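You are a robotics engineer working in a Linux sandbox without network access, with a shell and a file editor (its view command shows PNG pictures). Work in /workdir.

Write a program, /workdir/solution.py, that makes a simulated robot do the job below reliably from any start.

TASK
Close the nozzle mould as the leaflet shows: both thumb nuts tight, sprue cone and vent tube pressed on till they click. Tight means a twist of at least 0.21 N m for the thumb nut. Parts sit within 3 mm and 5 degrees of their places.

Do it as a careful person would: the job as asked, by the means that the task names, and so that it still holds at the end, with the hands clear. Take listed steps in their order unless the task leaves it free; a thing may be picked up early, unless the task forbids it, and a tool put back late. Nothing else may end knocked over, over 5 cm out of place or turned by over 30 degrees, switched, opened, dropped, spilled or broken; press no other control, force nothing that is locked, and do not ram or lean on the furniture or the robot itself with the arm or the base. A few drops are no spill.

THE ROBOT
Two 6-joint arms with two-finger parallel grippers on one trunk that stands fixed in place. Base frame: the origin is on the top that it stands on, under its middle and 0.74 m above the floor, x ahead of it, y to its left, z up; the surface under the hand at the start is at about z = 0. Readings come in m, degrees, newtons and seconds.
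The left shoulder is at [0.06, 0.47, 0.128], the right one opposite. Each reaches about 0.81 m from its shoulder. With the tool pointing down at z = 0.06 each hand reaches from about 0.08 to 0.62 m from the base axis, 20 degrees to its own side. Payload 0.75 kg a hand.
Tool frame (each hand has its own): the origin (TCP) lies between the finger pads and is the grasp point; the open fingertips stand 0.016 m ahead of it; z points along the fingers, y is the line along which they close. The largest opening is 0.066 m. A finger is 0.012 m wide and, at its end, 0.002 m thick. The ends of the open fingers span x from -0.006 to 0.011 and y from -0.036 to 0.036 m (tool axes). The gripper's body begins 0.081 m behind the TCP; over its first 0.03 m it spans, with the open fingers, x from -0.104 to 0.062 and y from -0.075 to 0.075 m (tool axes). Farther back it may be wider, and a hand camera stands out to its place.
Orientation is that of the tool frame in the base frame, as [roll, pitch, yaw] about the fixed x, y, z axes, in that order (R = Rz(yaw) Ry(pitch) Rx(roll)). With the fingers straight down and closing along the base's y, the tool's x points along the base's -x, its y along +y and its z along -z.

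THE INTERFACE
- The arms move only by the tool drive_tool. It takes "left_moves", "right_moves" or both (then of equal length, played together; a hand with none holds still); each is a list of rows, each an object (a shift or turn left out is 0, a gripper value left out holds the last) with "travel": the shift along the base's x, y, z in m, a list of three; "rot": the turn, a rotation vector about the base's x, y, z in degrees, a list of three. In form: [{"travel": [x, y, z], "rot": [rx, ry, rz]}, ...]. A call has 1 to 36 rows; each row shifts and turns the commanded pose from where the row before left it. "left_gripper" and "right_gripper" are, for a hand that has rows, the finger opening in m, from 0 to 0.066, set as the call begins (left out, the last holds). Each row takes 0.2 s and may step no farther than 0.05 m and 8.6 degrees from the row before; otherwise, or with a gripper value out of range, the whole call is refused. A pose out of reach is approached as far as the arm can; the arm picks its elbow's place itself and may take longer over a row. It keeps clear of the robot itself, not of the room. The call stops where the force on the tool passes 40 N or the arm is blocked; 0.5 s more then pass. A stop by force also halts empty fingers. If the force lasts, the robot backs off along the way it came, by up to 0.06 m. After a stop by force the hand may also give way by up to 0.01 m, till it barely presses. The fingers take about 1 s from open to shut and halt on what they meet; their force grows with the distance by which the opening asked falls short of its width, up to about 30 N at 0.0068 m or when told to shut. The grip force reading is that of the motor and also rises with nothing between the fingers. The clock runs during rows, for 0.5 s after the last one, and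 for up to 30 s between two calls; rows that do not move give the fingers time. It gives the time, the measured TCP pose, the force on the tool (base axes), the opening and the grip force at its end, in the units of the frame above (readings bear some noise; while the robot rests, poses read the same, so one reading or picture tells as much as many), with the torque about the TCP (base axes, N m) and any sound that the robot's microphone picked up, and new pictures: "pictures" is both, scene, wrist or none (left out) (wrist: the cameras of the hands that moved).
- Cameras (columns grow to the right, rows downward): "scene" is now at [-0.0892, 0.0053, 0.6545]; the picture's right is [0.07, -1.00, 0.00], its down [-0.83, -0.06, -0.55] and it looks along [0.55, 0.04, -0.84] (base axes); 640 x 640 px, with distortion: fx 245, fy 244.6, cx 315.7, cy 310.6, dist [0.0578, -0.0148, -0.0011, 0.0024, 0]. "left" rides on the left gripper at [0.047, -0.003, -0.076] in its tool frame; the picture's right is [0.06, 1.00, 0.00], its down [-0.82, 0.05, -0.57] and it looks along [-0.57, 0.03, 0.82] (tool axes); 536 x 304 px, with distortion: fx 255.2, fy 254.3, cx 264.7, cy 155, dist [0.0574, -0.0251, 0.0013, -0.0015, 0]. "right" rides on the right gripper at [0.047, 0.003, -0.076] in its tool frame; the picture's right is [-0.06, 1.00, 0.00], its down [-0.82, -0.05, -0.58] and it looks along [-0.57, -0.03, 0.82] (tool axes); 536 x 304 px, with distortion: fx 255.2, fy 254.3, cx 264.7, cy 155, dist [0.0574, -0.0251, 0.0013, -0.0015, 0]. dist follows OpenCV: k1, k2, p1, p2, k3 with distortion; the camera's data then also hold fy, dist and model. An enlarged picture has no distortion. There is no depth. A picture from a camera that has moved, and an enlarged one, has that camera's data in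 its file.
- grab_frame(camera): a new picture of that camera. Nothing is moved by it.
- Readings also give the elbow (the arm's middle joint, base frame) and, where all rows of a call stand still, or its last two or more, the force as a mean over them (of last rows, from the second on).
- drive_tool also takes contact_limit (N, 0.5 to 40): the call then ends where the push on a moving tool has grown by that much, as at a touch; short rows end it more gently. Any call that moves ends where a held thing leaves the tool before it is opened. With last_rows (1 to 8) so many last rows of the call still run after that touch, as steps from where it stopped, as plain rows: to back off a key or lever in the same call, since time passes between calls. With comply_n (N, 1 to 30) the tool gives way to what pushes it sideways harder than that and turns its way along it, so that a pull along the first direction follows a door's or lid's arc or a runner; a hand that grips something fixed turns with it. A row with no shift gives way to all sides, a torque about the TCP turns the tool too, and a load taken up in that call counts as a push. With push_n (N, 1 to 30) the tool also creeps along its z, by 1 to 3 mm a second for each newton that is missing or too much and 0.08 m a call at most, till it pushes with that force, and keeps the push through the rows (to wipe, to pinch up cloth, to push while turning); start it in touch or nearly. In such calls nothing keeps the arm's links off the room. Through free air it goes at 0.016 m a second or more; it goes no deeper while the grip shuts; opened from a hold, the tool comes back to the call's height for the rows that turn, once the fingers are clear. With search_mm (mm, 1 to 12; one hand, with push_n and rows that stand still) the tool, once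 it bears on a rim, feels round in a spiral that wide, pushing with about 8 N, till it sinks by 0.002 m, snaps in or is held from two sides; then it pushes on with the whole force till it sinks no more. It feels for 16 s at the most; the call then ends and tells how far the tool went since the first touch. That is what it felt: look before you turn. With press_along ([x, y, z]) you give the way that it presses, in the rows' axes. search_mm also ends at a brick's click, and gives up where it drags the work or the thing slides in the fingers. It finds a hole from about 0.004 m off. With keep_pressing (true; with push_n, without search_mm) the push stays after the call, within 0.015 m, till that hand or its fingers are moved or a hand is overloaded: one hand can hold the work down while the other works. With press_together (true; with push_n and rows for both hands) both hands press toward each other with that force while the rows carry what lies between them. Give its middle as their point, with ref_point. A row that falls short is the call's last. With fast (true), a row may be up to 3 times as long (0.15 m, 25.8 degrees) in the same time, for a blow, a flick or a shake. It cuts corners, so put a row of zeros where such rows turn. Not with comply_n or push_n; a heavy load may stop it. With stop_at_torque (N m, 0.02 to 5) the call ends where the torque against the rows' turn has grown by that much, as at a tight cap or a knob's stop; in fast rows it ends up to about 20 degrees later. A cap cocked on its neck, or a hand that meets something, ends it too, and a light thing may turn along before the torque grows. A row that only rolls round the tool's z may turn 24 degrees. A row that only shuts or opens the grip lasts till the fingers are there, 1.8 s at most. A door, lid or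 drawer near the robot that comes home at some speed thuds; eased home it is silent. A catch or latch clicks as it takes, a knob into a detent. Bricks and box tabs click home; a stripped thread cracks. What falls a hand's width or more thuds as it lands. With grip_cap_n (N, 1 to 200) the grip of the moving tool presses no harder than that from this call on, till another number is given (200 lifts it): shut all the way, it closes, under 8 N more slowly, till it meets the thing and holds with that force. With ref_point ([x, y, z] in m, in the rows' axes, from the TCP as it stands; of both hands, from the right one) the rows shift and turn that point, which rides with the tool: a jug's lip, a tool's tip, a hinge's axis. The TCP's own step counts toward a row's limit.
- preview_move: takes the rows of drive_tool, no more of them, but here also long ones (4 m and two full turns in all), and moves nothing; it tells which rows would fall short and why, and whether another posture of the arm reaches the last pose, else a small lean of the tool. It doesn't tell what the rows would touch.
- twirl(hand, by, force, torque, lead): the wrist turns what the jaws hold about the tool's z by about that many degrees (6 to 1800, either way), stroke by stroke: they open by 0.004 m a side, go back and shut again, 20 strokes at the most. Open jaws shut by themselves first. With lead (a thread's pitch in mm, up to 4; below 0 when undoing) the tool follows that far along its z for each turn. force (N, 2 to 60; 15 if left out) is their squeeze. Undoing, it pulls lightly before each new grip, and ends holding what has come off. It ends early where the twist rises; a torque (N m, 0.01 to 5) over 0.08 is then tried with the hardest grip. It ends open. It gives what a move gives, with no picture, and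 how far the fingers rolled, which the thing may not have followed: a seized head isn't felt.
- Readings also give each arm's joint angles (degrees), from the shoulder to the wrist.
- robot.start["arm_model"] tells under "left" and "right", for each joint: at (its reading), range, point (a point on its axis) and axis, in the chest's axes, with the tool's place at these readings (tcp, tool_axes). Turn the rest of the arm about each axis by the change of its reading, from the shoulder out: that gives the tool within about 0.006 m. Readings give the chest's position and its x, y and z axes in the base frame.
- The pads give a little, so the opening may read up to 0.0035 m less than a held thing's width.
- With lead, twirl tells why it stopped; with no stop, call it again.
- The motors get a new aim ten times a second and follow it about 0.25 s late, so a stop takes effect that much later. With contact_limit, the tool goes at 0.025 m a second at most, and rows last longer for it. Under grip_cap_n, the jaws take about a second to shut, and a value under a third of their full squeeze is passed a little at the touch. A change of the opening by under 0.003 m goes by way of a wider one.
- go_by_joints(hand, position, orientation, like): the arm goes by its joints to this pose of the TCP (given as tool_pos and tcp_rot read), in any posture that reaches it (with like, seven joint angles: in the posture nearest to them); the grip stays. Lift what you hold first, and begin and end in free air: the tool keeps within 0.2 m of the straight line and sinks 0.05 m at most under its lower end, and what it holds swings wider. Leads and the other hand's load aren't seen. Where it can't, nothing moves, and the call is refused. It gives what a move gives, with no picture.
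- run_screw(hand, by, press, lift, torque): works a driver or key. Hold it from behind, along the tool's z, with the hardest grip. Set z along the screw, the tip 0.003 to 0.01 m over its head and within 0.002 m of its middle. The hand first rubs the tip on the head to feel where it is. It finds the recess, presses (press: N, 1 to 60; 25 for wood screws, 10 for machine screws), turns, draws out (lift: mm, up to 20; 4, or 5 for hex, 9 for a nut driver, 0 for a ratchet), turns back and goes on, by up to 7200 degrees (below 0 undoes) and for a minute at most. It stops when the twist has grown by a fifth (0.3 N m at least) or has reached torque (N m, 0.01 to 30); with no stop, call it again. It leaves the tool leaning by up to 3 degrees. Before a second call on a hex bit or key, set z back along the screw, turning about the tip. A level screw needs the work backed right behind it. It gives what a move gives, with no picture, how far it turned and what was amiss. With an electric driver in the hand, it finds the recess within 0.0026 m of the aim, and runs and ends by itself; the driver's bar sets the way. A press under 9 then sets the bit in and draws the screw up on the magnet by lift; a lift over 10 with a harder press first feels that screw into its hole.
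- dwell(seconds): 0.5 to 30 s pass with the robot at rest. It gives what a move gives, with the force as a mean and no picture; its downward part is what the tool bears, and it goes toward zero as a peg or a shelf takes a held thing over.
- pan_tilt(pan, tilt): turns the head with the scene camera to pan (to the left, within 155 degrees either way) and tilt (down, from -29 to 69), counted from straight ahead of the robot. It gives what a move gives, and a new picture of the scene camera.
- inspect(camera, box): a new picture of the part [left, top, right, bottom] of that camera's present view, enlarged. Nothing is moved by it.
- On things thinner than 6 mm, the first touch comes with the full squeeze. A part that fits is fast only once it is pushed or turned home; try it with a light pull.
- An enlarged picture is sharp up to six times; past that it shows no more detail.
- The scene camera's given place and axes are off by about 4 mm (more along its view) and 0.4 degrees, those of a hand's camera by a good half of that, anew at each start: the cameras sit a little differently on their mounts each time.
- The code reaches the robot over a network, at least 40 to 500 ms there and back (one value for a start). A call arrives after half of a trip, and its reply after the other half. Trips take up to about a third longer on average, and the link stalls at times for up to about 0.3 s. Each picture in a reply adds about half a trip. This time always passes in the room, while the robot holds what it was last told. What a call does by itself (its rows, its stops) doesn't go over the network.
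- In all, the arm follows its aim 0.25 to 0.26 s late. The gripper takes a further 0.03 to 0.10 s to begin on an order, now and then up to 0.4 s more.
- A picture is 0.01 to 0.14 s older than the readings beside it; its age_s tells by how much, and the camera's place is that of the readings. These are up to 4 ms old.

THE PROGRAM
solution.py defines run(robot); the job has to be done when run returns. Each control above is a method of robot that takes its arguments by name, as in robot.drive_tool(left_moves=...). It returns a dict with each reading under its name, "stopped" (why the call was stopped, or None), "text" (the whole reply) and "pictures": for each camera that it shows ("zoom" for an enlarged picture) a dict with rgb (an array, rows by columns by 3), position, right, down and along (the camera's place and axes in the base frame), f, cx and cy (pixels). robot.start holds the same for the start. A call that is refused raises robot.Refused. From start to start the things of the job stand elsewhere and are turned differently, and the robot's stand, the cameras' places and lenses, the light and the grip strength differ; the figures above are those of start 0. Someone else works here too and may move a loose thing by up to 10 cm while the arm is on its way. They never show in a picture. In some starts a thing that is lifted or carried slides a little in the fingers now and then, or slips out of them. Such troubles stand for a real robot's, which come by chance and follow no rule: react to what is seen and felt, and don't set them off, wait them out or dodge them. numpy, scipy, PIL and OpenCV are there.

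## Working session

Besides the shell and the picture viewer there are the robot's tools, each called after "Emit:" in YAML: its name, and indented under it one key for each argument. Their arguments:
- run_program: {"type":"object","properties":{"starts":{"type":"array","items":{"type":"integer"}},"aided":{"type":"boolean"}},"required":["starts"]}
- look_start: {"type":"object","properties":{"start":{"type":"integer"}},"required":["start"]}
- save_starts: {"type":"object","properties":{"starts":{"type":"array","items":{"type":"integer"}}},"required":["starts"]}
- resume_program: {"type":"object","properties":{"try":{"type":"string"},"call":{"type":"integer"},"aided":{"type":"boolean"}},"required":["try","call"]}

Start 0 reads:
t: 0.0
left_tool_pos: [0.3366, 0.1033, 0.2125]
left_tcp_rot: [179.1, -0.6, 179.6]
left_ft_force: [0.1, 0.6, 0.0]
left_torque: [0.02, 0.0, 0.03]
left_gripper_width: 0.066
left_finger_force: 0.0
left_joint angles: [53.0, 21.2, 0.0, 63.8, 0.0, 96.1, 52.6]
left_elbow: [0.1591, 0.3388, 0.386]
right_tool_pos: [0.3175, -0.1537, 0.2492]
right_tcp_rot: [-179.4, -0.6, -179.7]
right_ft_force: [-0.4, -0.8, -0.7]
right_torque: [-0.03, 0.0, 0.03]
right_gripper_width: 0.066
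right_finger_force: 0.1
right_joint angles: [50.8, 10.6, 0.0, 72.4, 0.1, 97.9, 50.5]
right_elbow: [0.1318, -0.3821, 0.4122]
chest position: [0.0, -0.0002, 0.1279]
chest axes: [[1.0, -0.0004, 0.0], [0.0004, 1.0, 0.0], [0.0, 0.0, 1.0]]
head pan, tilt: [4.3, 56.7]
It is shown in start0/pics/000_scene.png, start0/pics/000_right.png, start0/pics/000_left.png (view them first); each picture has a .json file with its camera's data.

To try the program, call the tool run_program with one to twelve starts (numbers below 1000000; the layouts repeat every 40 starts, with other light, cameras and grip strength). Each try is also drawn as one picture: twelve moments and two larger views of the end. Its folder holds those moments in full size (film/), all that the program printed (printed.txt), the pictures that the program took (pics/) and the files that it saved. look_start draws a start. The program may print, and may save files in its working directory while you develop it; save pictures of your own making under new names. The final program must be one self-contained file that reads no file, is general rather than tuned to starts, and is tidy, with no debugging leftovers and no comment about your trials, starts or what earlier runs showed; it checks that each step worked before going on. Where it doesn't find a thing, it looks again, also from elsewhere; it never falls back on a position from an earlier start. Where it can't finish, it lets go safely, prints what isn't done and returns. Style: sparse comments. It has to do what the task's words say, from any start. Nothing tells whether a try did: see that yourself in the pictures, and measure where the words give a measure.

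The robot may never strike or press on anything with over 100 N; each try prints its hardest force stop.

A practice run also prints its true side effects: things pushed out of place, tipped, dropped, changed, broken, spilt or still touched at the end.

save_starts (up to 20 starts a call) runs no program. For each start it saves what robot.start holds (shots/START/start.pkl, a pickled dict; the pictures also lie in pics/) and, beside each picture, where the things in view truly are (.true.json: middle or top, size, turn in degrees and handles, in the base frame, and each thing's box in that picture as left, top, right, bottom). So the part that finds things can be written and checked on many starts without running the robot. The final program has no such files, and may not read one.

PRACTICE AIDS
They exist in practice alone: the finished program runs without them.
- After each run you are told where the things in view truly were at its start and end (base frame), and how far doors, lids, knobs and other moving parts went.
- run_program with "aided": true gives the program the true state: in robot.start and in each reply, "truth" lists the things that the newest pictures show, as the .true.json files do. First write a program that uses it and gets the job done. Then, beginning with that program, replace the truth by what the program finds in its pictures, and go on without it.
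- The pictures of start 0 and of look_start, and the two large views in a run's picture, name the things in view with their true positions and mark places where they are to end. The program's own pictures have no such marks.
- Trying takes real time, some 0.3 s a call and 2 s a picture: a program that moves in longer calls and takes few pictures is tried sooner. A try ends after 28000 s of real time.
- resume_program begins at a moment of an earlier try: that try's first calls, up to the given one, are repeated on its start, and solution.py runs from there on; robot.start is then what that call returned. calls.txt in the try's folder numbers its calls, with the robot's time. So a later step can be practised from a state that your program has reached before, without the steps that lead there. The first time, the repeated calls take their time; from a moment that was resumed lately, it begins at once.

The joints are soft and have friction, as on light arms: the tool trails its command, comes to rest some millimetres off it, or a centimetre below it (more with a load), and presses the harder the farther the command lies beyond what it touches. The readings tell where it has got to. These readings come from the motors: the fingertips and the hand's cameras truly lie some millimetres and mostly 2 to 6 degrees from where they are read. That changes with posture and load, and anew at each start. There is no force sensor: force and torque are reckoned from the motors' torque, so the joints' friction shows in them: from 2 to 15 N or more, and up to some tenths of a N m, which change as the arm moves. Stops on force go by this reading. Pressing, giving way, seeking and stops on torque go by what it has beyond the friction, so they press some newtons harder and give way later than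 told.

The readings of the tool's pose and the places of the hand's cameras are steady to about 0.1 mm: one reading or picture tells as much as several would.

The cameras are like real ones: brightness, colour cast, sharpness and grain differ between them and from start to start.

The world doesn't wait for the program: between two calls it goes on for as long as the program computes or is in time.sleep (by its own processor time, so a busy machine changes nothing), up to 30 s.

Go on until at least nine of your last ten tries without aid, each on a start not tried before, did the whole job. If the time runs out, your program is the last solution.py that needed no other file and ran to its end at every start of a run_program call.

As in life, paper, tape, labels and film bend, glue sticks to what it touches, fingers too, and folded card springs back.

```bash
cd /workdir && ls -laR . | head -50 && cat start0/pics/*.json && nproc && python3 --version
```

```text
.:
total 16
drwxr-xr-x  4 agent agent 4096 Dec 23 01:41 .
drwxr-xr-x 22 root  root  4096 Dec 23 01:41 ..
drwxr-xr-x  2 agent agent 4096 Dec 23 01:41 pics
drwxr-xr-x  3 agent agent 4096 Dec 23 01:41 start0

./pics:
total 8
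drwxr-xr-x 2 agent agent 4096 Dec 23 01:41 .
drwxr-xr-x 4 agent agent 4096 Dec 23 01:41 ..

./start0:
total 12
drwxr-xr-x 3 agent agent 4096 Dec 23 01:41 .
drwxr-xr-x 4 agent agent 4096 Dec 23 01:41 ..
drwxr-xr-x 2 agent agent 4096 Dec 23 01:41 pics

./start0/pics:
total 1004
drwxr-xr-x 2 agent agent   4096 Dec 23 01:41 .
drwxr-xr-x 3 agent agent   4096 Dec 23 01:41 ..
-rw-r--r-- 1 agent agent    277 Jan  1  1970 000_left.json
-rw-r--r-- 1 agent agent 249481 Jan  1  1970 000_left.png
-rw-r--r-- 1 agent agent    278 Jan  1  1970 000_right.json
-rw-r--r-- 1 agent agent 235641 Jan  1  1970 000_right.png
-rw-r--r-- 1 agent agent    277 Jan  1  1970 000_scene.json
-rw-r--r-- 1 agent agent 520117 Jan  1  1970 000_scene.png
{"position": [0.2908, 0.0995, 0.2886], "right": [-0.0528, 0.9985, 0.0148], "down": [0.8231, 0.0351, 0.5667], "along": [0.5653, 0.0421, -0.8238], "f": 255.2, "cx": 264.7, "cy": 155.0, "fy": 254.3, "dist": [0.0574, -0.0251, 0.0013, -0.0015, 0], "model": "radial", "age_s": 0.023}{"position": [0.2713, -0.1494, 0.324], "right": [0.0537, 0.9985, -0.0132], "down": [0.8229, -0.0368, 0.567], "along": [0.5657, -0.0413, -0.8236], "f": 255.2, "cx": 264.7, "cy": 155.0, "fy": 254.3, "dist": [0.0574, -0.0251, 0.0013, -0.0015, 0], "model": "radial", "age_s": 0.032}{"position": [-0.0892, 0.0053, 0.6545], "right": [0.0744, -0.9972, 0.0], "down": [-0.8332, -0.0621, -0.5495], "along": [0.548, 0.0409, -0.8355], "f": 245.0, "cx": 315.7, "cy": 310.6, "fy": 244.6, "dist": [0.0578, -0.0148, -0.0011, 0.0024, 0], "model": "radial", "age_s": 0.031}2
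Python 3.13.15
```

View /workdir/start0/pics/000_scene.png

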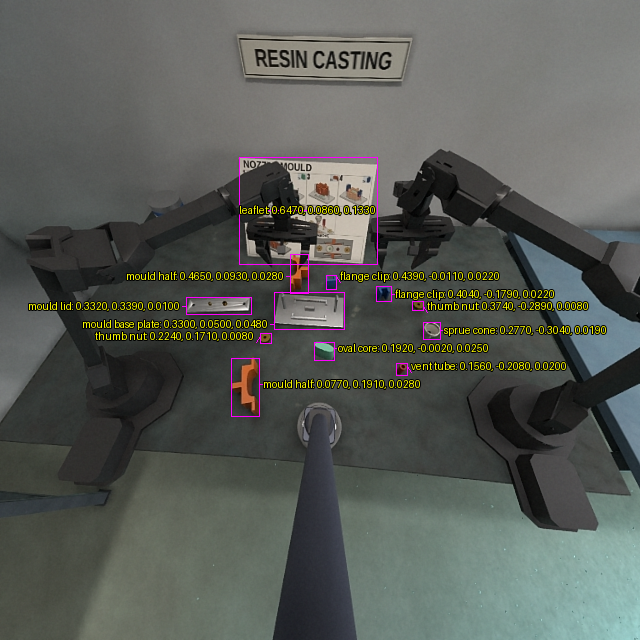

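View /workdir/start0/pics/000_right.png

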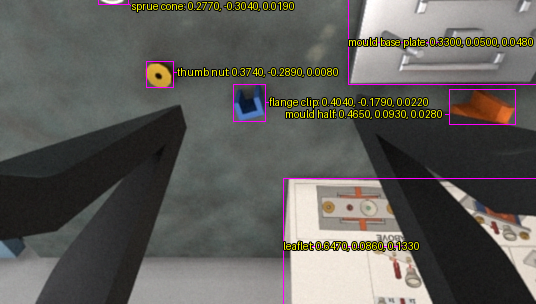

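View /workdir/start0/pics/000_left.png

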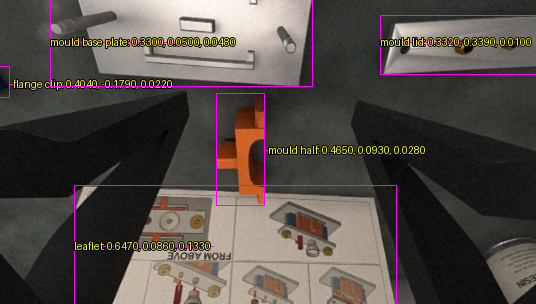

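Emit:
save_starts:
  starts: [0,1,2,3,4,5,6,7,8,9,10,11,12,13,14,15,16,17,18,19]

```text
shots/0: start.pkl, pics/000_scene.true.json, pics/000_right.true.json, pics/000_left.true.json
shots/1: start.pkl, pics/000_scene.true.json, pics/000_right.true.json, pics/000_left.true.json
shots/2: start.pkl, pics/000_scene.true.json, pics/000_right.true.json, pics/000_left.true.json
shots/3: start.pkl, pics/000_scene.true.json, pics/000_right.true.json, pics/000_left.true.json
shots/4: start.pkl, pics/000_scene.true.json, pics/000_right.true.json, pics/000_left.true.json
shots/5: start.pkl, pics/000_scene.true.json, pics/000_right.true.json, pics/000_left.true.json
shots/6: start.pkl, pics/000_scene.true.json, pics/000_right.true.json, pics/000_left.true.json
shots/7: start.pkl, pics/000_scene.true.json, pics/000_right.true.json, pics/000_left.true.json
shots/8: start.pkl, pics/000_scene.true.json, pics/000_right.true.json, pics/000_left.true.json
shots/9: start.pkl, pics/000_scene.true.json, pics/000_right.true.json, pics/000_left.true.json
shots/10: start.pkl, pics/000_scene.true.json, pics/000_right.true.json, pics/000_left.true.json
shots/11: start.pkl, pics/000_scene.true.json, pics/000_right.true.json, pics/000_left.true.json
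shots/12: start.pkl, pics/000_scene.true.json, pics/000_right.true.json, pics/000_left.true.json
shots/13: start.pkl, pics/000_scene.true.json, pics/000_right.true.json, pics/000_left.true.json
shots/14: start.pkl, pics/000_scene.true.json, pics/000_right.true.json, pics/000_left.true.json
shots/15: start.pkl, pics/000_scene.true.json, pics/000_right.true.json, pics/000_left.true.json
shots/16: start.pkl, pics/000_scene.true.json, pics/000_right.true.json, pics/000_left.true.json
shots/17: start.pkl, pics/000_scene.true.json, pics/000_right.true.json, pics/000_left.true.json
shots/18: start.pkl, pics/000_scene.true.json, pics/000_right.true.json, pics/000_left.true.json
shots/19: start.pkl, pics/000_scene.true.json, pics/000_right.true.json, pics/000_left.true.json
```

```bash
cd /workdir && ls -R shots | head -30; cat shots/0/*.true.json 2>/dev/null | head -100; cat shots/0/pics/*scene.true.json; pip list 2>/dev/null
```

```text
shots:
0
1
10
11
12
13
14
15
16
17
18
19
2
3
4
5
6
7
8
9

shots/0:
pics
start.pkl

shots/0/pics:
000_left.json
000_left.png
000_left.true.json
{"time_s": 0.0, "things": [{"name": "oval core", "centre": [0.192, -0.002, 0.025], "size": [0.058, 0.026, 0.05], "yaw": -107.0, "tilt": 0, "foot_top_z": [0.0, 0.05], "box": [314, 342, 334, 360]}, {"name": "mould half", "centre": [0.077, 0.191, 0.028], "size": [0.128, 0.054, 0.056], "yaw": 13.0, "tilt": 0, "foot_top_z": [0.0, 0.056], "box": [231, 358, 259, 416]}, {"name": "flange clip", "centre": [0.404, -0.179, 0.022], "size": [0.023, 0.031, 0.044], "yaw": 16.0, "tilt": 0, "foot_top_z": [0.0, 0.044], "box": [376, 286, 391, 301]}, {"name": "mould half", "centre": [0.465, 0.093, 0.028], "size": [0.128, 0.054, 0.056], "yaw": -176.0, "tilt": 0, "foot_top_z": [0.0, 0.056], "box": [290, 254, 308, 293]}, {"name":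 "flange clip", "centre": [0.439, -0.011, 0.022], "size": [0.023, 0.031, 0.044], "yaw": -169.0, "tilt": 0, "foot_top_z": [0.0, 0.044], "box": [326, 275, 336, 289]}, {"name": "mould lid", "centre": [0.332, 0.339, 0.01], "size": [0.19, 0.05, 0.02], "yaw": 96.0, "tilt": 0, "foot_top_z": [0.0, 0.02], "box": [186, 297, 251, 314]}, {"name": "thumb nut", "centre": [0.224, 0.171, 0.008], "size": [0.03, 0.029, 0.016], "yaw": -70.0, "tilt": 0, "foot_top_z": [0.0, 0.016], "box": [260, 333, 271, 343]}, {"name": "thumb nut", "centre": [0.374, -0.289, 0.008], "size": [0.03, 0.029, 0.016], "yaw": 147.0, "tilt": 0, "foot_top_z": [0.0, 0.016], "box": [412, 301, 423, 310]}, {"name": "sprue cone", "centre": [0.277, -0.304, 0.019], "size": [0.042, 0.04, 0.038], "yaw": -100.0, "tilt": 0, "foot_top_z": [0.0, 0.038], "box": [423, 322, 440, 339]}, {"name": "vent tube", "centre": [0.156, -0.208, 0.02], "size": [0.016, 0.015, 0.04], "yaw": -135.0, "tilt": 0, "foot_top_z": [0.0, 0.04], "box": [396, 363, 407, 375]}, {"name": "mould base plate", "centre": [0.33, 0.05, 0.048], "size": [0.21, 0.11, 0.096], "yaw": -90.0, "tilt": 0, "foot_top_z": [0.0, 0.096], "box": [274, 292, 344, 329]}, {"name": "leaflet", "centre": [0.647, 0.086, 0.133], "size": [0.42, 0.193, 0.265], "yaw": -91.0, "tilt": 0, "foot_top_z": [0.0, 0.265], "box": [239, 157, 377, 264]}]}
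```

Emit:
save_starts:
  starts: [20,21,22,23,24,25,26,27,28,29,30,31,32,33,34,35,36,37,38,39]

```text
shots/20: start.pkl, pics/000_scene.true.json, pics/000_right.true.json, pics/000_left.true.json
shots/21: start.pkl, pics/000_scene.true.json, pics/000_right.true.json, pics/000_left.true.json
shots/22: start.pkl, pics/000_scene.true.json, pics/000_right.true.json, pics/000_left.true.json
shots/23: start.pkl, pics/000_scene.true.json, pics/000_right.true.json, pics/000_left.true.json
shots/24: start.pkl, pics/000_scene.true.json, pics/000_right.true.json, pics/000_left.true.json
shots/25: start.pkl, pics/000_scene.true.json, pics/000_right.true.json, pics/000_left.true.json
shots/26: start.pkl, pics/000_scene.true.json, pics/000_right.true.json, pics/000_left.true.json
shots/27: start.pkl, pics/000_scene.true.json, pics/000_right.true.json, pics/000_left.true.json
shots/28: start.pkl, pics/000_scene.true.json, pics/000_right.true.json, pics/000_left.true.json
shots/29: start.pkl, pics/000_scene.true.json, pics/000_right.true.json, pics/000_left.true.json
shots/30: start.pkl, pics/000_scene.true.json, pics/000_right.true.json, pics/000_left.true.json
shots/31: start.pkl, pics/000_scene.true.json, pics/000_right.true.json, pics/000_left.true.json
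shots/32: start.pkl, pics/000_scene.true.json, pics/000_right.true.json, pics/000_left.true.json
shots/33: start.pkl, pics/000_scene.true.json, pics/000_right.true.json, pics/000_left.true.json
shots/34: start.pkl, pics/000_scene.true.json, pics/000_right.true.json, pics/000_left.true.json
shots/35: start.pkl, pics/000_scene.true.json, pics/000_right.true.json, pics/000_left.true.json
shots/36: start.pkl, pics/000_scene.true.json, pics/000_right.true.json, pics/000_left.true.json
shots/37: start.pkl, pics/000_scene.true.json, pics/000_right.true.json, pics/000_left.true.json
shots/38: start.pkl, pics/000_scene.true.json, pics/000_right.true.json, pics/000_left.true.json
shots/39: start.pkl, pics/000_scene.true.json, pics/000_right.true.json, pics/000_left.true.json
```

```bash
cd /workdir && python3 -c "
import json,pickle
for s in range(40):
    t=json.load(open(f'shots/{s}/pics/000_scene.true.json'))['things']
    print(s,len(t),' | '.join(f\"{x['name'].split()[-1][:5]} {x['centre'][0]:.2f},{x['centre'][1]:.2f},{x['yaw']:.0f}\" for x in t))
import collections
sz=collections.defaultdict(set)
for s in range(40):
    t=json.load(open(f'shots/{s}/pics/000_scene.true.json'))['things']
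    for x in t: sz[x['name']].add((tuple(x['size']),tuple(x['foot_top_z']),x['tilt']))
for k,v in sz.items(): print(k,v)
d=pickle.load(open('shots/0/start.pkl','rb'))
for k,v in d.items():
    if k!='pictures': print(k,':',v)
print({k:{a:(b if a!='rgb' else b.shape) for a,b in v.items()} for k,v in d['pictures'].items()})
import cv2,scipy,numpy;print(cv2.__version__,scipy.__version__,numpy.__version__)
"; python3 -m pip list 2>/dev/null; free -g; which gcc g++ cc
```

```text
0 12 core 0.19,-0.00,-107 | half 0.08,0.19,13 | clip 0.40,-0.18,16 | half 0.47,0.09,-176 | clip 0.44,-0.01,-169 | lid 0.33,0.34,96 | nut 0.22,0.17,-70 | nut 0.37,-0.29,147 | cone 0.28,-0.30,-100 | tube 0.16,-0.21,-135 | plate 0.33,0.05,-90 | leafl 0.65,0.09,-91
1 12 core 0.48,-0.30,126 | half 0.33,0.32,47 | clip 0.45,0.14,-74 | half 0.17,0.04,-145 | clip 0.39,-0.31,84 | lid 0.47,0.30,103 | nut 0.07,-0.09,104 | nut 0.33,-0.14,-18 | cone 0.43,-0.07,40 | tube 0.49,-0.15,128 | plate 0.33,0.05,-90 | leafl 0.65,0.03,-94
2 12 core 0.21,-0.06,-170 | half 0.09,0.29,30 | clip 0.21,0.33,151 | half 0.26,0.43,79 | clip 0.34,-0.15,26 | lid 0.39,0.32,-91 | nut 0.22,-0.01,-46 | nut 0.11,0.05,-22 | cone 0.09,-0.08,158 | tube 0.41,-0.07,152 | plate 0.23,0.15,-90 | leafl 0.56,0.10,-90
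3 12 core 0.47,-0.26,147 | half 0.47,0.08,-123 | clip 0.22,0.24,129 | half 0.30,0.27,76 | clip 0.17,0.15,-20 | lid 0.49,0.29,-101 | nut 0.45,-0.13,-78 | nut 0.44,-0.03,163 | cone 0.17,-0.15,176 | tube 0.43,-0.17,140 | plate 0.33,0.05,-90 | leafl 0.66,0.11,-89
4 12 core 0.20,0.18,-16 | half 0.26,0.40,25 | clip 0.33,-0.04,118 | half 0.13,0.07,145 | clip 0.18,-0.02,97 | lid 0.41,0.41,117 | nut 0.32,-0.15,40 | nut 0.38,-0.16,66 | cone 0.50,0.19,-7 | tube 0.25,-0.20,-180 | plate 0.33,0.15,-90 | leafl 0.66,0.19,-92
5 12 core 0.44,0.27,-86 | half 0.21,0.43,102 | clip 0.50,0.14,79 | half 0.13,0.17,42 | clip 0.19,-0.17,18 | lid 0.46,0.47,-115 | nut 0.18,-0.23,-151 | nut 0.23,-0.01,-122 | cone 0.29,-0.16,-38 | tube 0.44,-0.04,41 | plate 0.33,0.15,-90 | leafl 0.67,0.24,-90
6 12 core 0.31,-0.12,10 | half 0.13,0.24,17 | clip 0.44,0.14,-14 | half 0.42,0.03,142 | clip 0.26,-0.19,42 | lid 0.34,0.35,-135 | nut 0.40,-0.07,95 | nut 0.29,-0.04,-91 | cone 0.16,-0.03,-131 | tube 0.36,-0.31,-50 | plate 0.28,0.10,-90 | leafl 0.60,0.13,-91
7 12 core 0.18,-0.09,-166 | half 0.18,0.26,-173 | clip 0.23,0.01,177 | half 0.33,0.42,47 | clip 0.18,0.10,-107 | lid 0.48,0.34,-90 | nut 0.52,0.16,-48 | nut 0.28,-0.08,-172 | cone 0.23,-0.17,-41 | tube 0.50,-0.06,23 | plate 0.33,0.10,-90 | leafl 0.66,0.02,-91
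8 12 core 0.46,-0.05,59 | half 0.20,0.28,-81 | clip 0.50,-0.26,-73 | half 0.34,0.30,-111 | clip 0.08,-0.12,-64 | lid 0.43,0.33,-91 | nut 0.49,0.03,24 | nut 0.39,-0.19,-46 | cone 0.31,-0.15,144 | tube 0.25,-0.10,107 | plate 0.33,0.05,-90 | leafl 0.65,-0.02,-93
9 12 core 0.44,0.14,93 | half 0.28,0.43,-88 | clip 0.43,-0.30,25 | half 0.15,0.16,-110 | clip 0.40,-0.12,60 | lid 0.44,0.40,-66 | nut 0.48,-0.01,-133 | nut 0.27,-0.16,32 | cone 0.31,-0.09,130 | tube 0.48,0.18,-62 | plate 0.33,0.15,-90 | leafl 0.65,0.14,-90
10 12 core 0.45,0.07,147 | half 0.20,0.08,-128 | clip 0.18,0.20,-101 | half 0.23,0.35,-91 | clip 0.34,-0.15,36 | lid 0.45,0.41,116 | nut 0.28,-0.12,148 | nut 0.34,-0.22,77 | cone 0.25,-0.05,-63 | tube 0.44,0.01,-122 | plate 0.33,0.15,-90 | leafl 0.65,0.15,-90
11 12 core 0.18,-0.22,22 | half 0.31,0.39,-88 | clip 0.20,-0.00,168 | half 0.16,0.26,-53 | clip 0.45,0.07,-180 | lid 0.40,0.38,-95 | nut 0.27,-0.17,106 | nut 0.47,-0.15,-164 | cone 0.38,-0.09,16 | tube 0.32,-0.23,16 | plate 0.33,0.15,-90 | leafl 0.65,0.24,-91
12 12 core 0.34,-0.18,138 | half 0.12,0.29,71 | clip 0.34,-0.11,-66 | half 0.33,0.42,-33 | clip 0.18,-0.12,18 | lid 0.49,0.34,-102 | nut 0.35,-0.30,-156 | nut 0.47,0.04,152 | cone 0.49,-0.06,51 | tube 0.19,0.01,77 | plate 0.33,0.15,-90 | leafl 0.66,0.13,-89
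13 12 core 0.22,0.09,-30 | half 0.16,0.21,32 | clip 0.29,-0.19,26 | half 0.34,0.30,103 | clip 0.26,-0.06,-1 | lid 0.50,0.32,-107 | nut 0.45,0.10,85 | nut 0.33,-0.08,-127 | cone 0.43,-0.02,34 | tube 0.38,-0.33,74 | plate 0.33,0.10,-90 | leafl 0.60,-0.01,-92
14 12 core 0.22,0.01,151 | half 0.30,0.38,72 | clip 0.37,-0.08,168 | half 0.10,0.18,89 | clip 0.40,0.01,84 | lid 0.41,0.42,99 | nut 0.28,-0.06,73 | nut 0.54,-0.20,133 | cone 0.32,-0.12,-179 | tube 0.23,0.06,-23 | plate 0.33,0.15,-90 | leafl 0.64,0.17,-96
15 12 core 0.05,-0.10,-18 | half 0.29,0.27,-144 | clip 0.41,-0.29,72 | half 0.16,0.14,-9 | clip 0.46,-0.01,50 | lid 0.51,0.37,-67 | nut 0.17,-0.10,16 | nut 0.28,-0.21,-14 | cone 0.17,-0.01,-163 | tube 0.19,-0.15,-16 | plate 0.33,0.05,-90 | leafl 0.66,0.03,-89
16 12 core 0.36,-0.17,-94 | half 0.41,0.36,-10 | clip 0.53,-0.10,-18 | half 0.17,0.18,118 | clip 0.37,-0.32,-82 | lid 0.32,0.49,-24 | nut 0.39,-0.09,65 | nut 0.31,0.00,-147 | cone 0.46,0.08,87 | tube 0.17,0.08,71 | plate 0.33,0.15,-90 | leafl 0.65,0.17,-84
17 12 core 0.33,-0.08,-161 | half 0.20,0.25,-84 | clip 0.51,0.12,167 | half 0.29,0.46,-87 | clip 0.31,-0.21,144 | lid 0.48,0.35,77 | nut 0.42,-0.16,94 | nut 0.50,-0.05,-175 | cone 0.22,-0.05,4 | tube 0.47,0.04,-144 | plate 0.33,0.15,-90 | leafl 0.65,0.15,-90
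18 12 core 0.32,-0.34,152 | half 0.18,0.26,-5 | clip 0.49,0.12,-36 | half 0.35,0.29,-113 | clip 0.58,-0.25,134 | lid 0.47,0.33,-94 | nut 0.40,-0.16,129 | nut 0.43,-0.10,64 | cone 0.25,-0.27,-15 | tube 0.19,-0.09,-68 | plate 0.33,0.10,-90 | leafl 0.67,0.14,-90
19 12 core 0.13,0.06,12 | half 0.18,0.18,81 | clip 0.20,-0.21,146 | half 0.21,0.36,10 | clip 0.13,-0.15,-43 | lid 0.45,0.28,-103 | nut 0.48,0.01,-15 | nut 0.16,-0.07,-47 | cone 0.32,-0.13,7 | tube 0.32,-0.27,126 | plate 0.33,0.05,-90 | leafl 0.66,0.07,-92
20 12 core 0.15,-0.03,-52 | half 0.20,0.22,98 | clip 0.13,-0.12,-38 | half 0.27,0.39,61 | clip 0.44,0.04,103 | lid 0.48,0.41,-85 | nut 0.33,-0.06,-20 | nut 0.32,-0.19,-112 | cone 0.11,-0.20,40 | tube 0.41,-0.04,-142 | plate 0.33,0.15,-90 | leafl 0.65,0.14,-86
21 12 core 0.40,-0.11,137 | half 0.43,0.52,-16 | clip 0.34,-0.02,-81 | half 0.32,0.35,71 | clip 0.47,-0.05,86 | lid 0.47,0.16,86 | nut 0.17,-0.23,-166 | nut 0.26,-0.07,-32 | cone 0.20,-0.03,103 | tube 0.29,0.00,14 | plate 0.33,0.15,-90 | leafl 0.65,0.16,-87
22 12 core 0.12,0.05,-140 | half 0.12,0.32,12 | clip 0.39,-0.21,168 | half 0.17,0.19,-67 | clip 0.36,-0.27,-163 | lid 0.47,0.22,86 | nut 0.45,-0.02,17 | nut 0.39,-0.16,-99 | cone 0.23,-0.06,-108 | tube 0.18,-0.30,-42 | plate 0.33,0.05,-90 | leafl 0.65,0.06,-90
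23 12 core 0.24,-0.21,74 | half 0.12,0.32,-51 | clip 0.11,-0.23,-133 | half 0.29,0.39,74 | clip 0.13,0.16,-163 | lid 0.40,0.39,-86 | nut 0.47,-0.22,-26 | nut 0.23,-0.00,162 | cone 0.42,0.13,41 | tube 0.42,-0.11,-165 | plate 0.28,0.15,-90 | leafl 0.61,0.12,-88
24 12 core 0.27,-0.01,-4 | half 0.32,0.41,-84 | clip 0.46,-0.13,-97 | half 0.16,0.23,172 | clip 0.53,-0.24,160 | lid 0.46,0.33,-86 | nut 0.27,-0.25,162 | nut 0.51,0.18,171 | cone 0.10,0.08,64 | tube 0.49,-0.17,173 | plate 0.33,0.15,-90 | leafl 0.66,0.15,-89
25 11 core 0.29,-0.34,74 | half 0.23,0.32,-145 | clip 0.42,-0.26,43 | half 0.13,0.11,121 | clip 0.28,-0.12,-149 | lid 0.42,0.30,-109 | nut 0.25,-0.27,-79 | nut 0.41,-0.14,128 | cone 0.56,-0.30,-136 | tube 0.33,-0.14,114 | can 0.69,0.60,-70
26 12 core 0.18,0.02,85 | half 0.20,0.23,-70 | clip 0.38,-0.34,94 | half 0.47,0.05,152 | clip 0.39,-0.13,123 | lid 0.33,0.37,84 | nut 0.41,-0.25,-87 | nut 0.46,-0.10,153 | cone 0.26,-0.14,3 | tube 0.15,-0.18,-12 | plate 0.33,0.05,-90 | leafl 0.65,0.05,-90
27 12 core 0.35,-0.26,130 | half 0.16,0.31,-109 | clip 0.46,0.12,-83 | half 0.15,0.09,-41 | clip 0.47,-0.40,175 | lid 0.35,0.31,110 | nut 0.43,-0.10,42 | nut 0.49,-0.15,54 | cone 0.17,-0.26,-18 | tube 0.35,-0.19,-128 | plate 0.33,0.05,-90 | leafl 0.65,0.17,-91
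28 12 core 0.14,-0.16,6 | half 0.26,0.39,5 | clip 0.34,-0.27,62 | half 0.40,0.05,-101 | clip 0.18,0.17,101 | lid 0.42,0.30,-72 | nut 0.55,-0.09,44 | nut 0.46,-0.12,177 | cone 0.17,0.04,149 | tube 0.21,-0.03,94 | plate 0.28,0.15,-90 | leafl 0.60,0.16,-92
29 12 core 0.47,-0.15,82 | half 0.16,0.07,-117 | clip 0.31,-0.03,128 | half 0.44,0.16,-84 | clip 0.54,-0.19,-10 | lid 0.35,0.36,146 | nut 0.21,-0.21,158 | nut 0.49,-0.03,-101 | cone 0.31,-0.10,170 | tube 0.36,-0.20,115 | plate 0.33,0.15,-90 | leafl 0.64,0.16,-91
30 12 core 0.39,-0.29,0 | half 0.16,0.30,118 | clip 0.17,0.16,-90 | half 0.41,0.15,101 | clip 0.43,-0.02,-133 | lid 0.38,0.42,61 | nut 0.25,0.28,102 | nut 0.23,-0.05,-16 | cone 0.39,-0.09,-94 | tube 0.31,-0.16,-101 | plate 0.28,0.10,-90 | leafl 0.58,0.10,-87
31 12 core 0.41,-0.08,16 | half 0.08,0.11,27 | clip 0.30,-0.18,-124 | half 0.17,0.33,-39 | clip 0.20,-0.25,122 | lid 0.40,0.25,-91 | nut 0.28,-0.05,15 | nut 0.26,-0.28,-109 | cone 0.16,-0.16,42 | tube 0.21,-0.08,80 | plate 0.28,0.15,-90 | leafl 0.56,0.24,-85
32 12 core 0.49,0.05,-88 | half 0.18,0.11,32 | clip 0.15,-0.00,-83 | half 0.27,0.39,116 | clip 0.19,-0.20,22 | lid 0.46,0.42,-95 | nut 0.42,-0.01,-5 | nut 0.22,-0.03,-42 | cone 0.55,-0.22,-10 | tube 0.42,-0.09,167 | plate 0.33,0.15,-90 | leafl 0.64,0.21,-85
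33 12 core 0.17,0.18,-6 | half 0.21,0.39,16 | clip 0.37,-0.28,18 | half 0.45,0.23,-83 | clip 0.32,-0.10,127 | lid 0.59,0.39,-6 | nut 0.21,-0.12,-73 | nut 0.44,-0.08,83 | cone 0.21,0.08,176 | tube 0.48,0.07,-166 | plate 0.33,0.15,-90 | leafl 0.64,0.08,-95
34 12 core 0.44,-0.03,-42 | half 0.29,0.48,153 | clip 0.44,0.12,49 | half 0.12,0.23,70 | clip 0.37,-0.17,176 | lid 0.51,0.33,99 | nut 0.53,0.08,-61 | nut 0.29,-0.28,-110 | cone 0.54,-0.10,37 | tube 0.22,0.05,17 | plate 0.33,0.15,-90 | leafl 0.66,0.16,-90
35 12 core 0.47,0.06,154 | half 0.21,0.24,-81 | clip 0.49,-0.09,178 | half 0.35,0.28,-68 | clip 0.19,-0.25,119 | lid 0.49,0.22,-90 | nut 0.43,0.17,128 | nut 0.34,-0.15,-63 | cone 0.13,-0.12,96 | tube 0.29,-0.10,-180 | plate 0.33,0.05,-90 | leafl 0.64,0.02,-89
36 12 core 0.50,0.12,-135 | half 0.13,0.16,-64 | clip 0.45,0.23,-150 | half 0.39,0.38,77 | clip 0.44,-0.16,100 | lid 0.25,0.43,126 | nut 0.34,-0.09,109 | nut 0.47,0.00,155 | cone 0.15,-0.07,-37 | tube 0.29,-0.07,140 | plate 0.33,0.15,-90 | leafl 0.66,0.07,-91
37 12 core 0.24,0.10,-106 | half 0.14,0.29,-136 | clip 0.22,-0.27,89 | half 0.40,0.36,-106 | clip 0.25,-0.19,148 | lid 0.47,0.06,-72 | nut 0.27,-0.12,157 | nut 0.37,-0.22,-84 | cone 0.27,-0.05,101 | tube 0.36,-0.01,-62 | plate 0.33,0.15,-90 | leafl 0.65,0.12,-89
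38 12 core 0.28,-0.03,-3 | half 0.19,0.22,134 | clip 0.40,-0.16,-99 | half 0.36,0.51,138 | clip 0.43,-0.06,175 | lid 0.43,0.20,-86 | nut 0.16,0.11,47 | nut 0.31,-0.22,-178 | cone 0.49,-0.05,12 | tube 0.08,0.12,-165 | plate 0.33,0.15,-90 | leafl 0.64,0.15,-89
39 12 core 0.23,-0.30,-135 | half 0.26,0.40,3 | clip 0.36,-0.10,116 | half 0.45,0.17,84 | clip 0.07,-0.16,55 | lid 0.47,0.46,36 | nut 0.13,0.06,-38 | nut 0.35,-0.03,45 | cone 0.44,-0.07,-77 | tube 0.30,-0.04,-176 | plate 0.33,0.15,-90 | leafl 0.60,0.09,-92
oval core {((0.058, 0.026, 0.05), (0.0, 0.05), 0)}
mould half {((0.128, 0.054, 0.056), (0.0, 0.056), 0)}
flange clip {((0.023, 0.031, 0.044), (0.0, 0.044), 0)}
mould lid {((0.19, 0.05, 0.02), (0.0, 0.02), 0)}
thumb nut {((0.03, 0.029, 0.016), (0.0, 0.016), 0)}
sprue cone {((0.042, 0.04, 0.038), (0.0, 0.038), 0)}
vent tube {((0.016, 0.015, 0.04), (0.0, 0.04), 0)}
mould base plate {((0.21, 0.11, 0.096), (0.0, 0.096), 0)}
leaflet {((0.42, 0.193, 0.265), (0.0, 0.265), 0)}
casting resin can {((0.106, 0.106, 0.121), (0.0, 0.121), 0)}
stopped : None
text : t: 0.0
left_tool_pos: [0.3366, 0.1033, 0.2125]
left_tcp_rot: [179.1, -0.6, 179.6]
left_ft_force: [0.1, 0.6, 0.0]
left_torque: [0.02, 0.0, 0.03]
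left_gripper_width: 0.066
left_finger_force: 0.0
left_joint angles: [53.0, 21.2, 0.0, 63.8, 0.0, 96.1, 52.6]
left_elbow: [0.1591, 0.3388, 0.386]
right_tool_pos: [0.3175, -0.1537, 0.2492]
right_tcp_rot: [-179.4, -0.6, -179.7]
right_ft_force: [-0.4, -0.8, -0.7]
right_torque: [-0.03, 0.0, 0.03]
right_gripper_width: 0.066
right_finger_force: 0.1
right_joint angles: [50.8, 10.6, 0.0, 72.4, 0.1, 97.9, 50.5]
right_elbow: [0.1318, -0.3821, 0.4122]
chest position: [0.0, -0.0002, 0.1279]
chest axes: [[1.0, -0.0004, 0.0], [0.0004, 1.0, 0.0], [0.0, 0.0, 1.0]]
head pan, tilt: [4.3, 56.7]
t : 0.0
left_tool_pos : [0.3366, 0.1033, 0.2125]
left_tcp_rot : [179.1, -0.6, 179.6]
left_ft_force : [0.1, 0.6, 0.0]
left_torque : [0.02, 0.0, 0.03]
left_gripper_width : 0.066
left_finger_force : 0.0
left_joint angles : [53.0, 21.2, 0.0, 63.8, 0.0, 96.1, 52.6]
left_elbow : [0.1591, 0.3388, 0.386]
right_tool_pos : [0.3175, -0.1537, 0.2492]
right_tcp_rot : [-179.4, -0.6, -179.7]
right_ft_force : [-0.4, -0.8, -0.7]
right_torque : [-0.03, 0.0, 0.03]
right_gripper_width : 0.066
right_finger_force : 0.1
right_joint angles : [50.8, 10.6, 0.0, 72.4, 0.1, 97.9, 50.5]
right_elbow : [0.1318, -0.3821, 0.4122]
chest position : [0.0, -0.0002, 0.1279]
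chest axes : [[1.0, -0.0004, 0.0], [0.0004, 1.0, 0.0], [0.0, 0.0, 1.0]]
head pan, tilt : [4.3, 56.7]
arm_model : {'left': {'at': [52.99, 21.18, 0.0, 63.85, -0.02, 96.06, 52.56], 'range': [[-175.0, 175.0], [-104.0, 70.0], [0.0, 0.0], [2.0, 178.0], [-175.0, 175.0], [-105.0, 126.0], [-175.0, 175.0]], 'point': [[0.06, 0.47, -0.048], [0.06, 0.47, 0.0], [0.06, 0.47, 0.0], [0.1587, 0.3391, 0.2583], [0.2786, 0.18, 0.2756], [0.3386, 0.1005, 0.2843], [0.3374, 0.1021, 0.1796]], 'axis': [[0.0, 0.0, -1.0], [0.7985, 0.6019, 0.0], [0.0, 0.0, 0.0], [0.7985, 0.6019, 0.0], [-0.5997, 0.7955, -0.0868], [0.7985, 0.602, 0.0003], [0.0112, -0.0153, 0.9998]], 'slides': [False, False, False, False, False, False, False], 'tcp': [0.3364, 0.1035, 0.0846], 'tool_axes': [[-0.9999, 0.0067, 0.0105], [0.0069, 0.9999, 0.0153], [-0.0104, 0.0153, -0.9998]]}, 'right': {'at': [50.85, 10.56, 0.0, 72.38, 0.06, 97.94, 50.47], 'range': [[-175.0, 175.0], [-104.0, 70.0], [0.0, 0.0], [2.0, 178.0], [-175.0, 175.0], [-105.0, 126.0], [-175.0, 175.0]], 'point': [[0.06, -0.47, -0.048], [0.06, -0.47, 0.0], [0.06, -0.47, 0.0], [0.1317, -0.382, 0.284], [0.257, -0.2281, 0.3086], [0.3197, -0.1511, 0.3209], [0.3186, -0.1523, 0.2162]], 'axis': [[0.0, 0.0, 1.0], [-0.7754, 0.6314, 0.0], [0.0, 0.0, 0.0], [-0.7754, 0.6314, 0.0], [0.6266, 0.7696, 0.1229], [-0.7755, 0.6313, 0.001], [-0.0105, -0.0113, -0.9999]], 'slides': [False, False, False, False, False, False, False], 'tcp': [0.3177, -0.1533, 0.1212], 'tool_axes': [[-0.9999, -0.0059, 0.0097], [-0.006, 0.9999, -0.0112], [-0.0097, -0.0113, -0.9999]]}}
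{'scene': {'position': array([-0.0892,  0.0053,  0.6545]), 'right': array([ 0.0744, -0.9972,  0.    ]), 'down': array([-0.8332, -0.0621, -0.5495]), 'along': array([ 0.548 ,  0.0409, -0.8355]), 'f': 245.0, 'cx': 315.7, 'cy': 310.6, 'fy': 244.6, 'dist': array([ 0.0578, -0.0148, -0.0011,  0.0024,  0.    ]), 'model': 'radial', 'age_s': 0.031, 'rgb': (640, 640, 3)}, 'right': {'position': array([ 0.2713, -0.1494,  0.324 ]), 'right': array([ 0.0537,  0.9985, -0.0132]), 'down': array([ 0.8229, -0.0368,  0.567 ]), 'along': array([ 0.5657, -0.0413, -0.8236]), 'f': 255.2, 'cx': 264.7, 'cy': 155.0, 'fy': 254.3, 'dist': array([ 0.0574, -0.0251,  0.0013, -0.0015,  0.    ]), 'model': 'radial', 'age_s': 0.032, 'rgb': (304, 536, 3)}, 'left': {'position': array([0.2908, 0.0995, 0.2886]), 'right': array([-0.0528,  0.9985,  0.0148]), 'down': array([0.8231, 0.0351, 0.5667]), 'along': array([ 0.5653,  0.0421, -0.8238]), 'f': 255.2, 'cx': 264.7, 'cy': 155.0, 'fy': 254.3, 'dist': array([ 0.0574, -0.0251,  0.0013, -0.0015,  0.    ]), 'model': 'radial', 'age_s': 0.023, 'rgb': (304, 536, 3)}}
4.12.0 1.16.1 2.3.5
               total        used        free      shared  buff/cache   available
Mem:               3           0           3           0           0           3
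Swap:              0           0           0which: no gcc in (/usr/local/sbin:/usr/local/bin:/usr/sbin:/usr/bin:/sbin:/bin)
which: no g++ in (/usr/local/sbin:/usr/local/bin:/usr/sbin:/usr/bin:/sbin:/bin)
which: no cc in (/usr/local/sbin:/usr/local/bin:/usr/sbin:/usr/bin:/sbin:/bin)
```

```bash
cd /workdir && cat > solution.py <<'EOF'
import numpy as np
def run(robot):
    r=robot.drive_tool(left_moves=[{"travel":[-0.01,0.04,0.01]}]*10, right_moves=[{"travel":[-0.01,-0.03,0.01]}]*10, pictures="scene")
    print(r['text'])
    r=robot.inspect(camera="scene", box=[235,150,381,270])
    print(r['text'])
    for b in ([235,150,315,220],[300,150,381,220],[235,200,315,270],[300,200,381,270],[260,275,360,345],[175,270,275,340],[195,340,295,430],[270,240,350,310],[370,275,450,345],[300,330,420,385]):
        r=robot.inspect(camera="scene", box=b)
        print({a:(b if a!='rgb' else b.shape) for a,b in r['pictures']['zoom'].items()})
EOF
cat shots/25/pics/000_scene.true.json; python3 -c "
from PIL import Image
W=Image.new('RGB',(1920,1280))
for i,s in enumerate([25,1,2,21,33,37]):
    W.paste(Image.open(f'shots/{s}/pics/000_scene.png'),(i%3*640,i//3*640))
W.save('/tmp/m.png')"
```

```text
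{"time_s": 0.0, "things": [{"name": "oval core", "centre": [0.295, -0.345, 0.025], "size": [0.058, 0.026, 0.05], "yaw": 74.0, "tilt": 0, "foot_top_z": [0.0, 0.05], "box": [469, 292, 507, 315]}, {"name": "mould half", "centre": [0.234, 0.32, 0.028], "size": [0.128, 0.054, 0.056], "yaw": -145.0, "tilt": 0, "foot_top_z": [0.0, 0.056], "box": [151, 289, 193, 348]}, {"name": "flange clip", "centre": [0.42, -0.256, 0.022], "size": [0.023, 0.031, 0.044], "yaw": 43.0, "tilt": 0, "foot_top_z": [0.0, 0.044], "box": [427, 245, 450, 269]}, {"name": "mould half", "centre": [0.134, 0.114, 0.028], "size": [0.128, 0.054, 0.056], "yaw": 121.0, "tilt": 0, "foot_top_z": [0.0, 0.056], "box": [231, 331, 294, 377]}, {"name": "flange clip", "centre": [0.282, -0.125, 0.022], "size": [0.023, 0.031, 0.044], "yaw": -149.0, "tilt": 0, "foot_top_z": [0.0, 0.044], "box": [374, 292, 395, 316]}, {"name": "mould lid", "centre": [0.419, 0.296, 0.01], "size": [0.19, 0.05, 0.02], "yaw": -109.0, "tilt": 0, "foot_top_z": [0.0, 0.02], "box": [171, 234, 250, 273]}, {"name": "thumb nut", "centre": [0.252, -0.273, 0.008], "size": [0.03, 0.029, 0.016], "yaw": -79.0, "tilt": 0, "foot_top_z": [0.0, 0.016], "box": [446, 315, 462, 329]}, {"name": "thumb nut", "centre": [0.415, -0.145, 0.008], "size": [0.03, 0.029, 0.016], "yaw": 128.0, "tilt": 0, "foot_top_z": [0.0, 0.016], "box": [383, 254, 396, 266]}, {"name": "sprue cone", "centre": [0.556, -0.296, 0.019], "size": [0.042, 0.04, 0.038], "yaw": -136.0, "tilt": 0, "foot_top_z": [0.0, 0.038], "box": [440, 205, 459, 225]}, {"name": "vent tube", "centre": [0.332, -0.138, 0.02], "size": [0.016, 0.015, 0.04], "yaw": 114.0, "tilt": 0, "foot_top_z": [0.0, 0.04], "box": [384, 278, 395, 294]}, {"name": "casting resin can", "centre": [0.69, 0.6, 0.061], "size": [0.106, 0.106,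 0.121], "yaw": -70.0, "tilt": 0, "foot_top_z": [0.0, 0.121], "box": [88, 120, 145, 187]}]}
```

Emit:
run_program:
  starts: [0]
  aided: true

```text
start 0: the program ran to its end; ended at 10 s after 12 calls; force stops 0; side effects: none; picture: runs/003_start0/film.png
truly, at the start (base frame, m): oval core middle [0.192, -0.002, 0.025], turned -107.0 degrees; mould half middle [0.077, 0.191, 0.028], turned 13.0 degrees; flange clip middle [0.404, -0.179, 0.022], turned 16.0 degrees; mould half middle [0.465, 0.093, 0.028], turned -176.0 degrees; flange clip middle [0.439, -0.011, 0.022], turned -169.0 degrees; mould lid middle [0.332, 0.339, 0.01], turned 96.0 degrees; thumb nut middle [0.224, 0.171, 0.008], turned -70.0 degrees; thumb nut middle [0.374, -0.289, 0.008], turned 147.0 degrees; sprue cone middle [0.277, -0.304, 0.019], turned -100.0 degrees; vent tube middle [0.156, -0.208, 0.02], turned -135.0 degrees; mould base plate middle [0.33, 0.05, 0.048], turned -90.0 degrees; leaflet middle [0.647, 0.086, 0.133], turned -91.0 degrees
truly, at the end (base frame, m): oval core middle [0.192, -0.002, 0.025], turned -107.0 degrees; mould half middle [0.077, 0.191, 0.028], turned 13.0 degrees; flange clip middle [0.404, -0.179, 0.022], turned 16.0 degrees; mould half middle [0.465, 0.093, 0.028], turned -176.0 degrees; flange clip middle [0.439, -0.011, 0.022], turned -169.0 degrees; mould lid middle [0.332, 0.339, 0.01], turned 96.0 degrees; thumb nut middle [0.224, 0.171, 0.008], turned -70.0 degrees; thumb nut middle [0.374, -0.289, 0.008], turned 147.0 degrees; sprue cone middle [0.277, -0.304, 0.019], turned -100.0 degrees; vent tube middle [0.156, -0.208, 0.02], turned -135.0 degrees
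: array([-0.8331, -0.0625, -0.5495]), 'along': array([ 0.548 ,  0.0411, -0.8355]), 'f': 1981.4, 'cx': 645.8, 'cy': 1317.9, 'age_s': 0.047, 'rgb': (640, 640, 3)}
{'position': array([-0.0892,  0.0053,  0.6545]), 'right': array([ 0.0748, -0.9972,  0.    ]), 'down': array([-0.8331, -0.0625, -0.5495]), 'along': array([ 0.548 ,  0.0411, -0.8355]), 'f': 1961.2, 'cx': 124.9, 'cy': 1307.4, 'age_s': 0.052, 'rgb': (640, 640, 3)}
{'position': array([-0.0892,  0.0053,  0.6545]), 'right': array([ 0.0748, -0.9972,  0.    ]), 'down': array([-0.8331, -0.0625, -0.5495]), 'along': array([ 0.548 ,  0.0411, -0.8355]), 'f': 1971.3, 'cx': 645.8, 'cy': 922.7, 'age_s': 0.045, 'rgb': (640, 640, 3)}
{'position': array([-0.0892,  0.0053,  0.6545]), 'right': array([ 0.0748, -0.9972,  0.    ]), 'down': array([-0.8331, -0.0625, -0.5495]), 'along': array([ 0.548 ,  0.0411, -0.8355]), 'f': 1949.2, 'cx': 124.8, 'cy': 916.0, 'age_s': 0.024, 'rgb': (640, 640, 3)}
{'position': array([-0.0892,  0.0053,  0.6545]), 'right': array([ 0.0748, -0.9972,  0.    ]), 'down': array([-0.8331, -0.0625, -0.5495]), 'along': array([ 0.548 ,  0.0411, -0.8355]), 'f': 1572.2, 'cx': 356.6, 'cy': 323.6, 'age_s': 0.04, 'rgb': (640, 640, 3)}
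{'position': array([-0.0892,  0.0053,  0.6545]), 'right': array([ 0.0748, -0.9972,  0.    ]), 'down': array([-0.8331, -0.0625, -0.5495]), 'along': array([ 0.548 ,  0.0411, -0.8355]), 'f': 1595.7, 'cx': 904.5, 'cy': 356.1, 'age_s': 0.032, 'rgb': (640, 640, 3)}
{'position': array([-0.0892,  0.0053,  0.6545]), 'right': array([ 0.0748, -0.9972,  0.    ]), 'down': array([-0.8331, -0.0625, -0.5495]), 'along': array([ 0.548 ,  0.0411, -0.8355]), 'f': 1585.2, 'cx': 773.2, 'cy': -157.2, 'age_s': 0.025, 'rgb': (640, 640, 3)}
{'position': array([-0.0892,  0.0053,  0.6545]), 'right': array([ 0.0748, -0.9972,  0.    ]), 'down': array([-0.8331, -0.0625, -0.5495]), 'along': array([ 0.548 ,  0.0411, -0.8355]), 'f': 1961.2, 'cx': 365.7, 'cy': 603.6, 'age_s': 0.05, 'rgb': (640, 640, 3)}
{'position': array([-0.0892,  0.0053,  0.6545]), 'right': array([ 0.0748, -0.9972,  0.    ]), 'down': array([-0.8331, -0.0625, -0.5495]), 'along': array([ 0.548 ,  0.0411, -0.8355]), 'f': 2014.7, 'cx': -443.8, 'cy': 324.6, 'age_s': 0.053, 'rgb': (640, 640, 3)}
{'position': array([-0.0892,  0.0053,  0.6545]), 'right': array([ 0.0748, -0.9972,  0.    ]), 'down': array([-0.8331, -0.0625, -0.5495]), 'along': array([ 0.548 ,  0.0411, -0.8355]), 'f': 1321.0, 'cx': 84.5, 'cy': 68.0, 'age_s': 0.029, 'rgb': (640, 640, 3)}
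```

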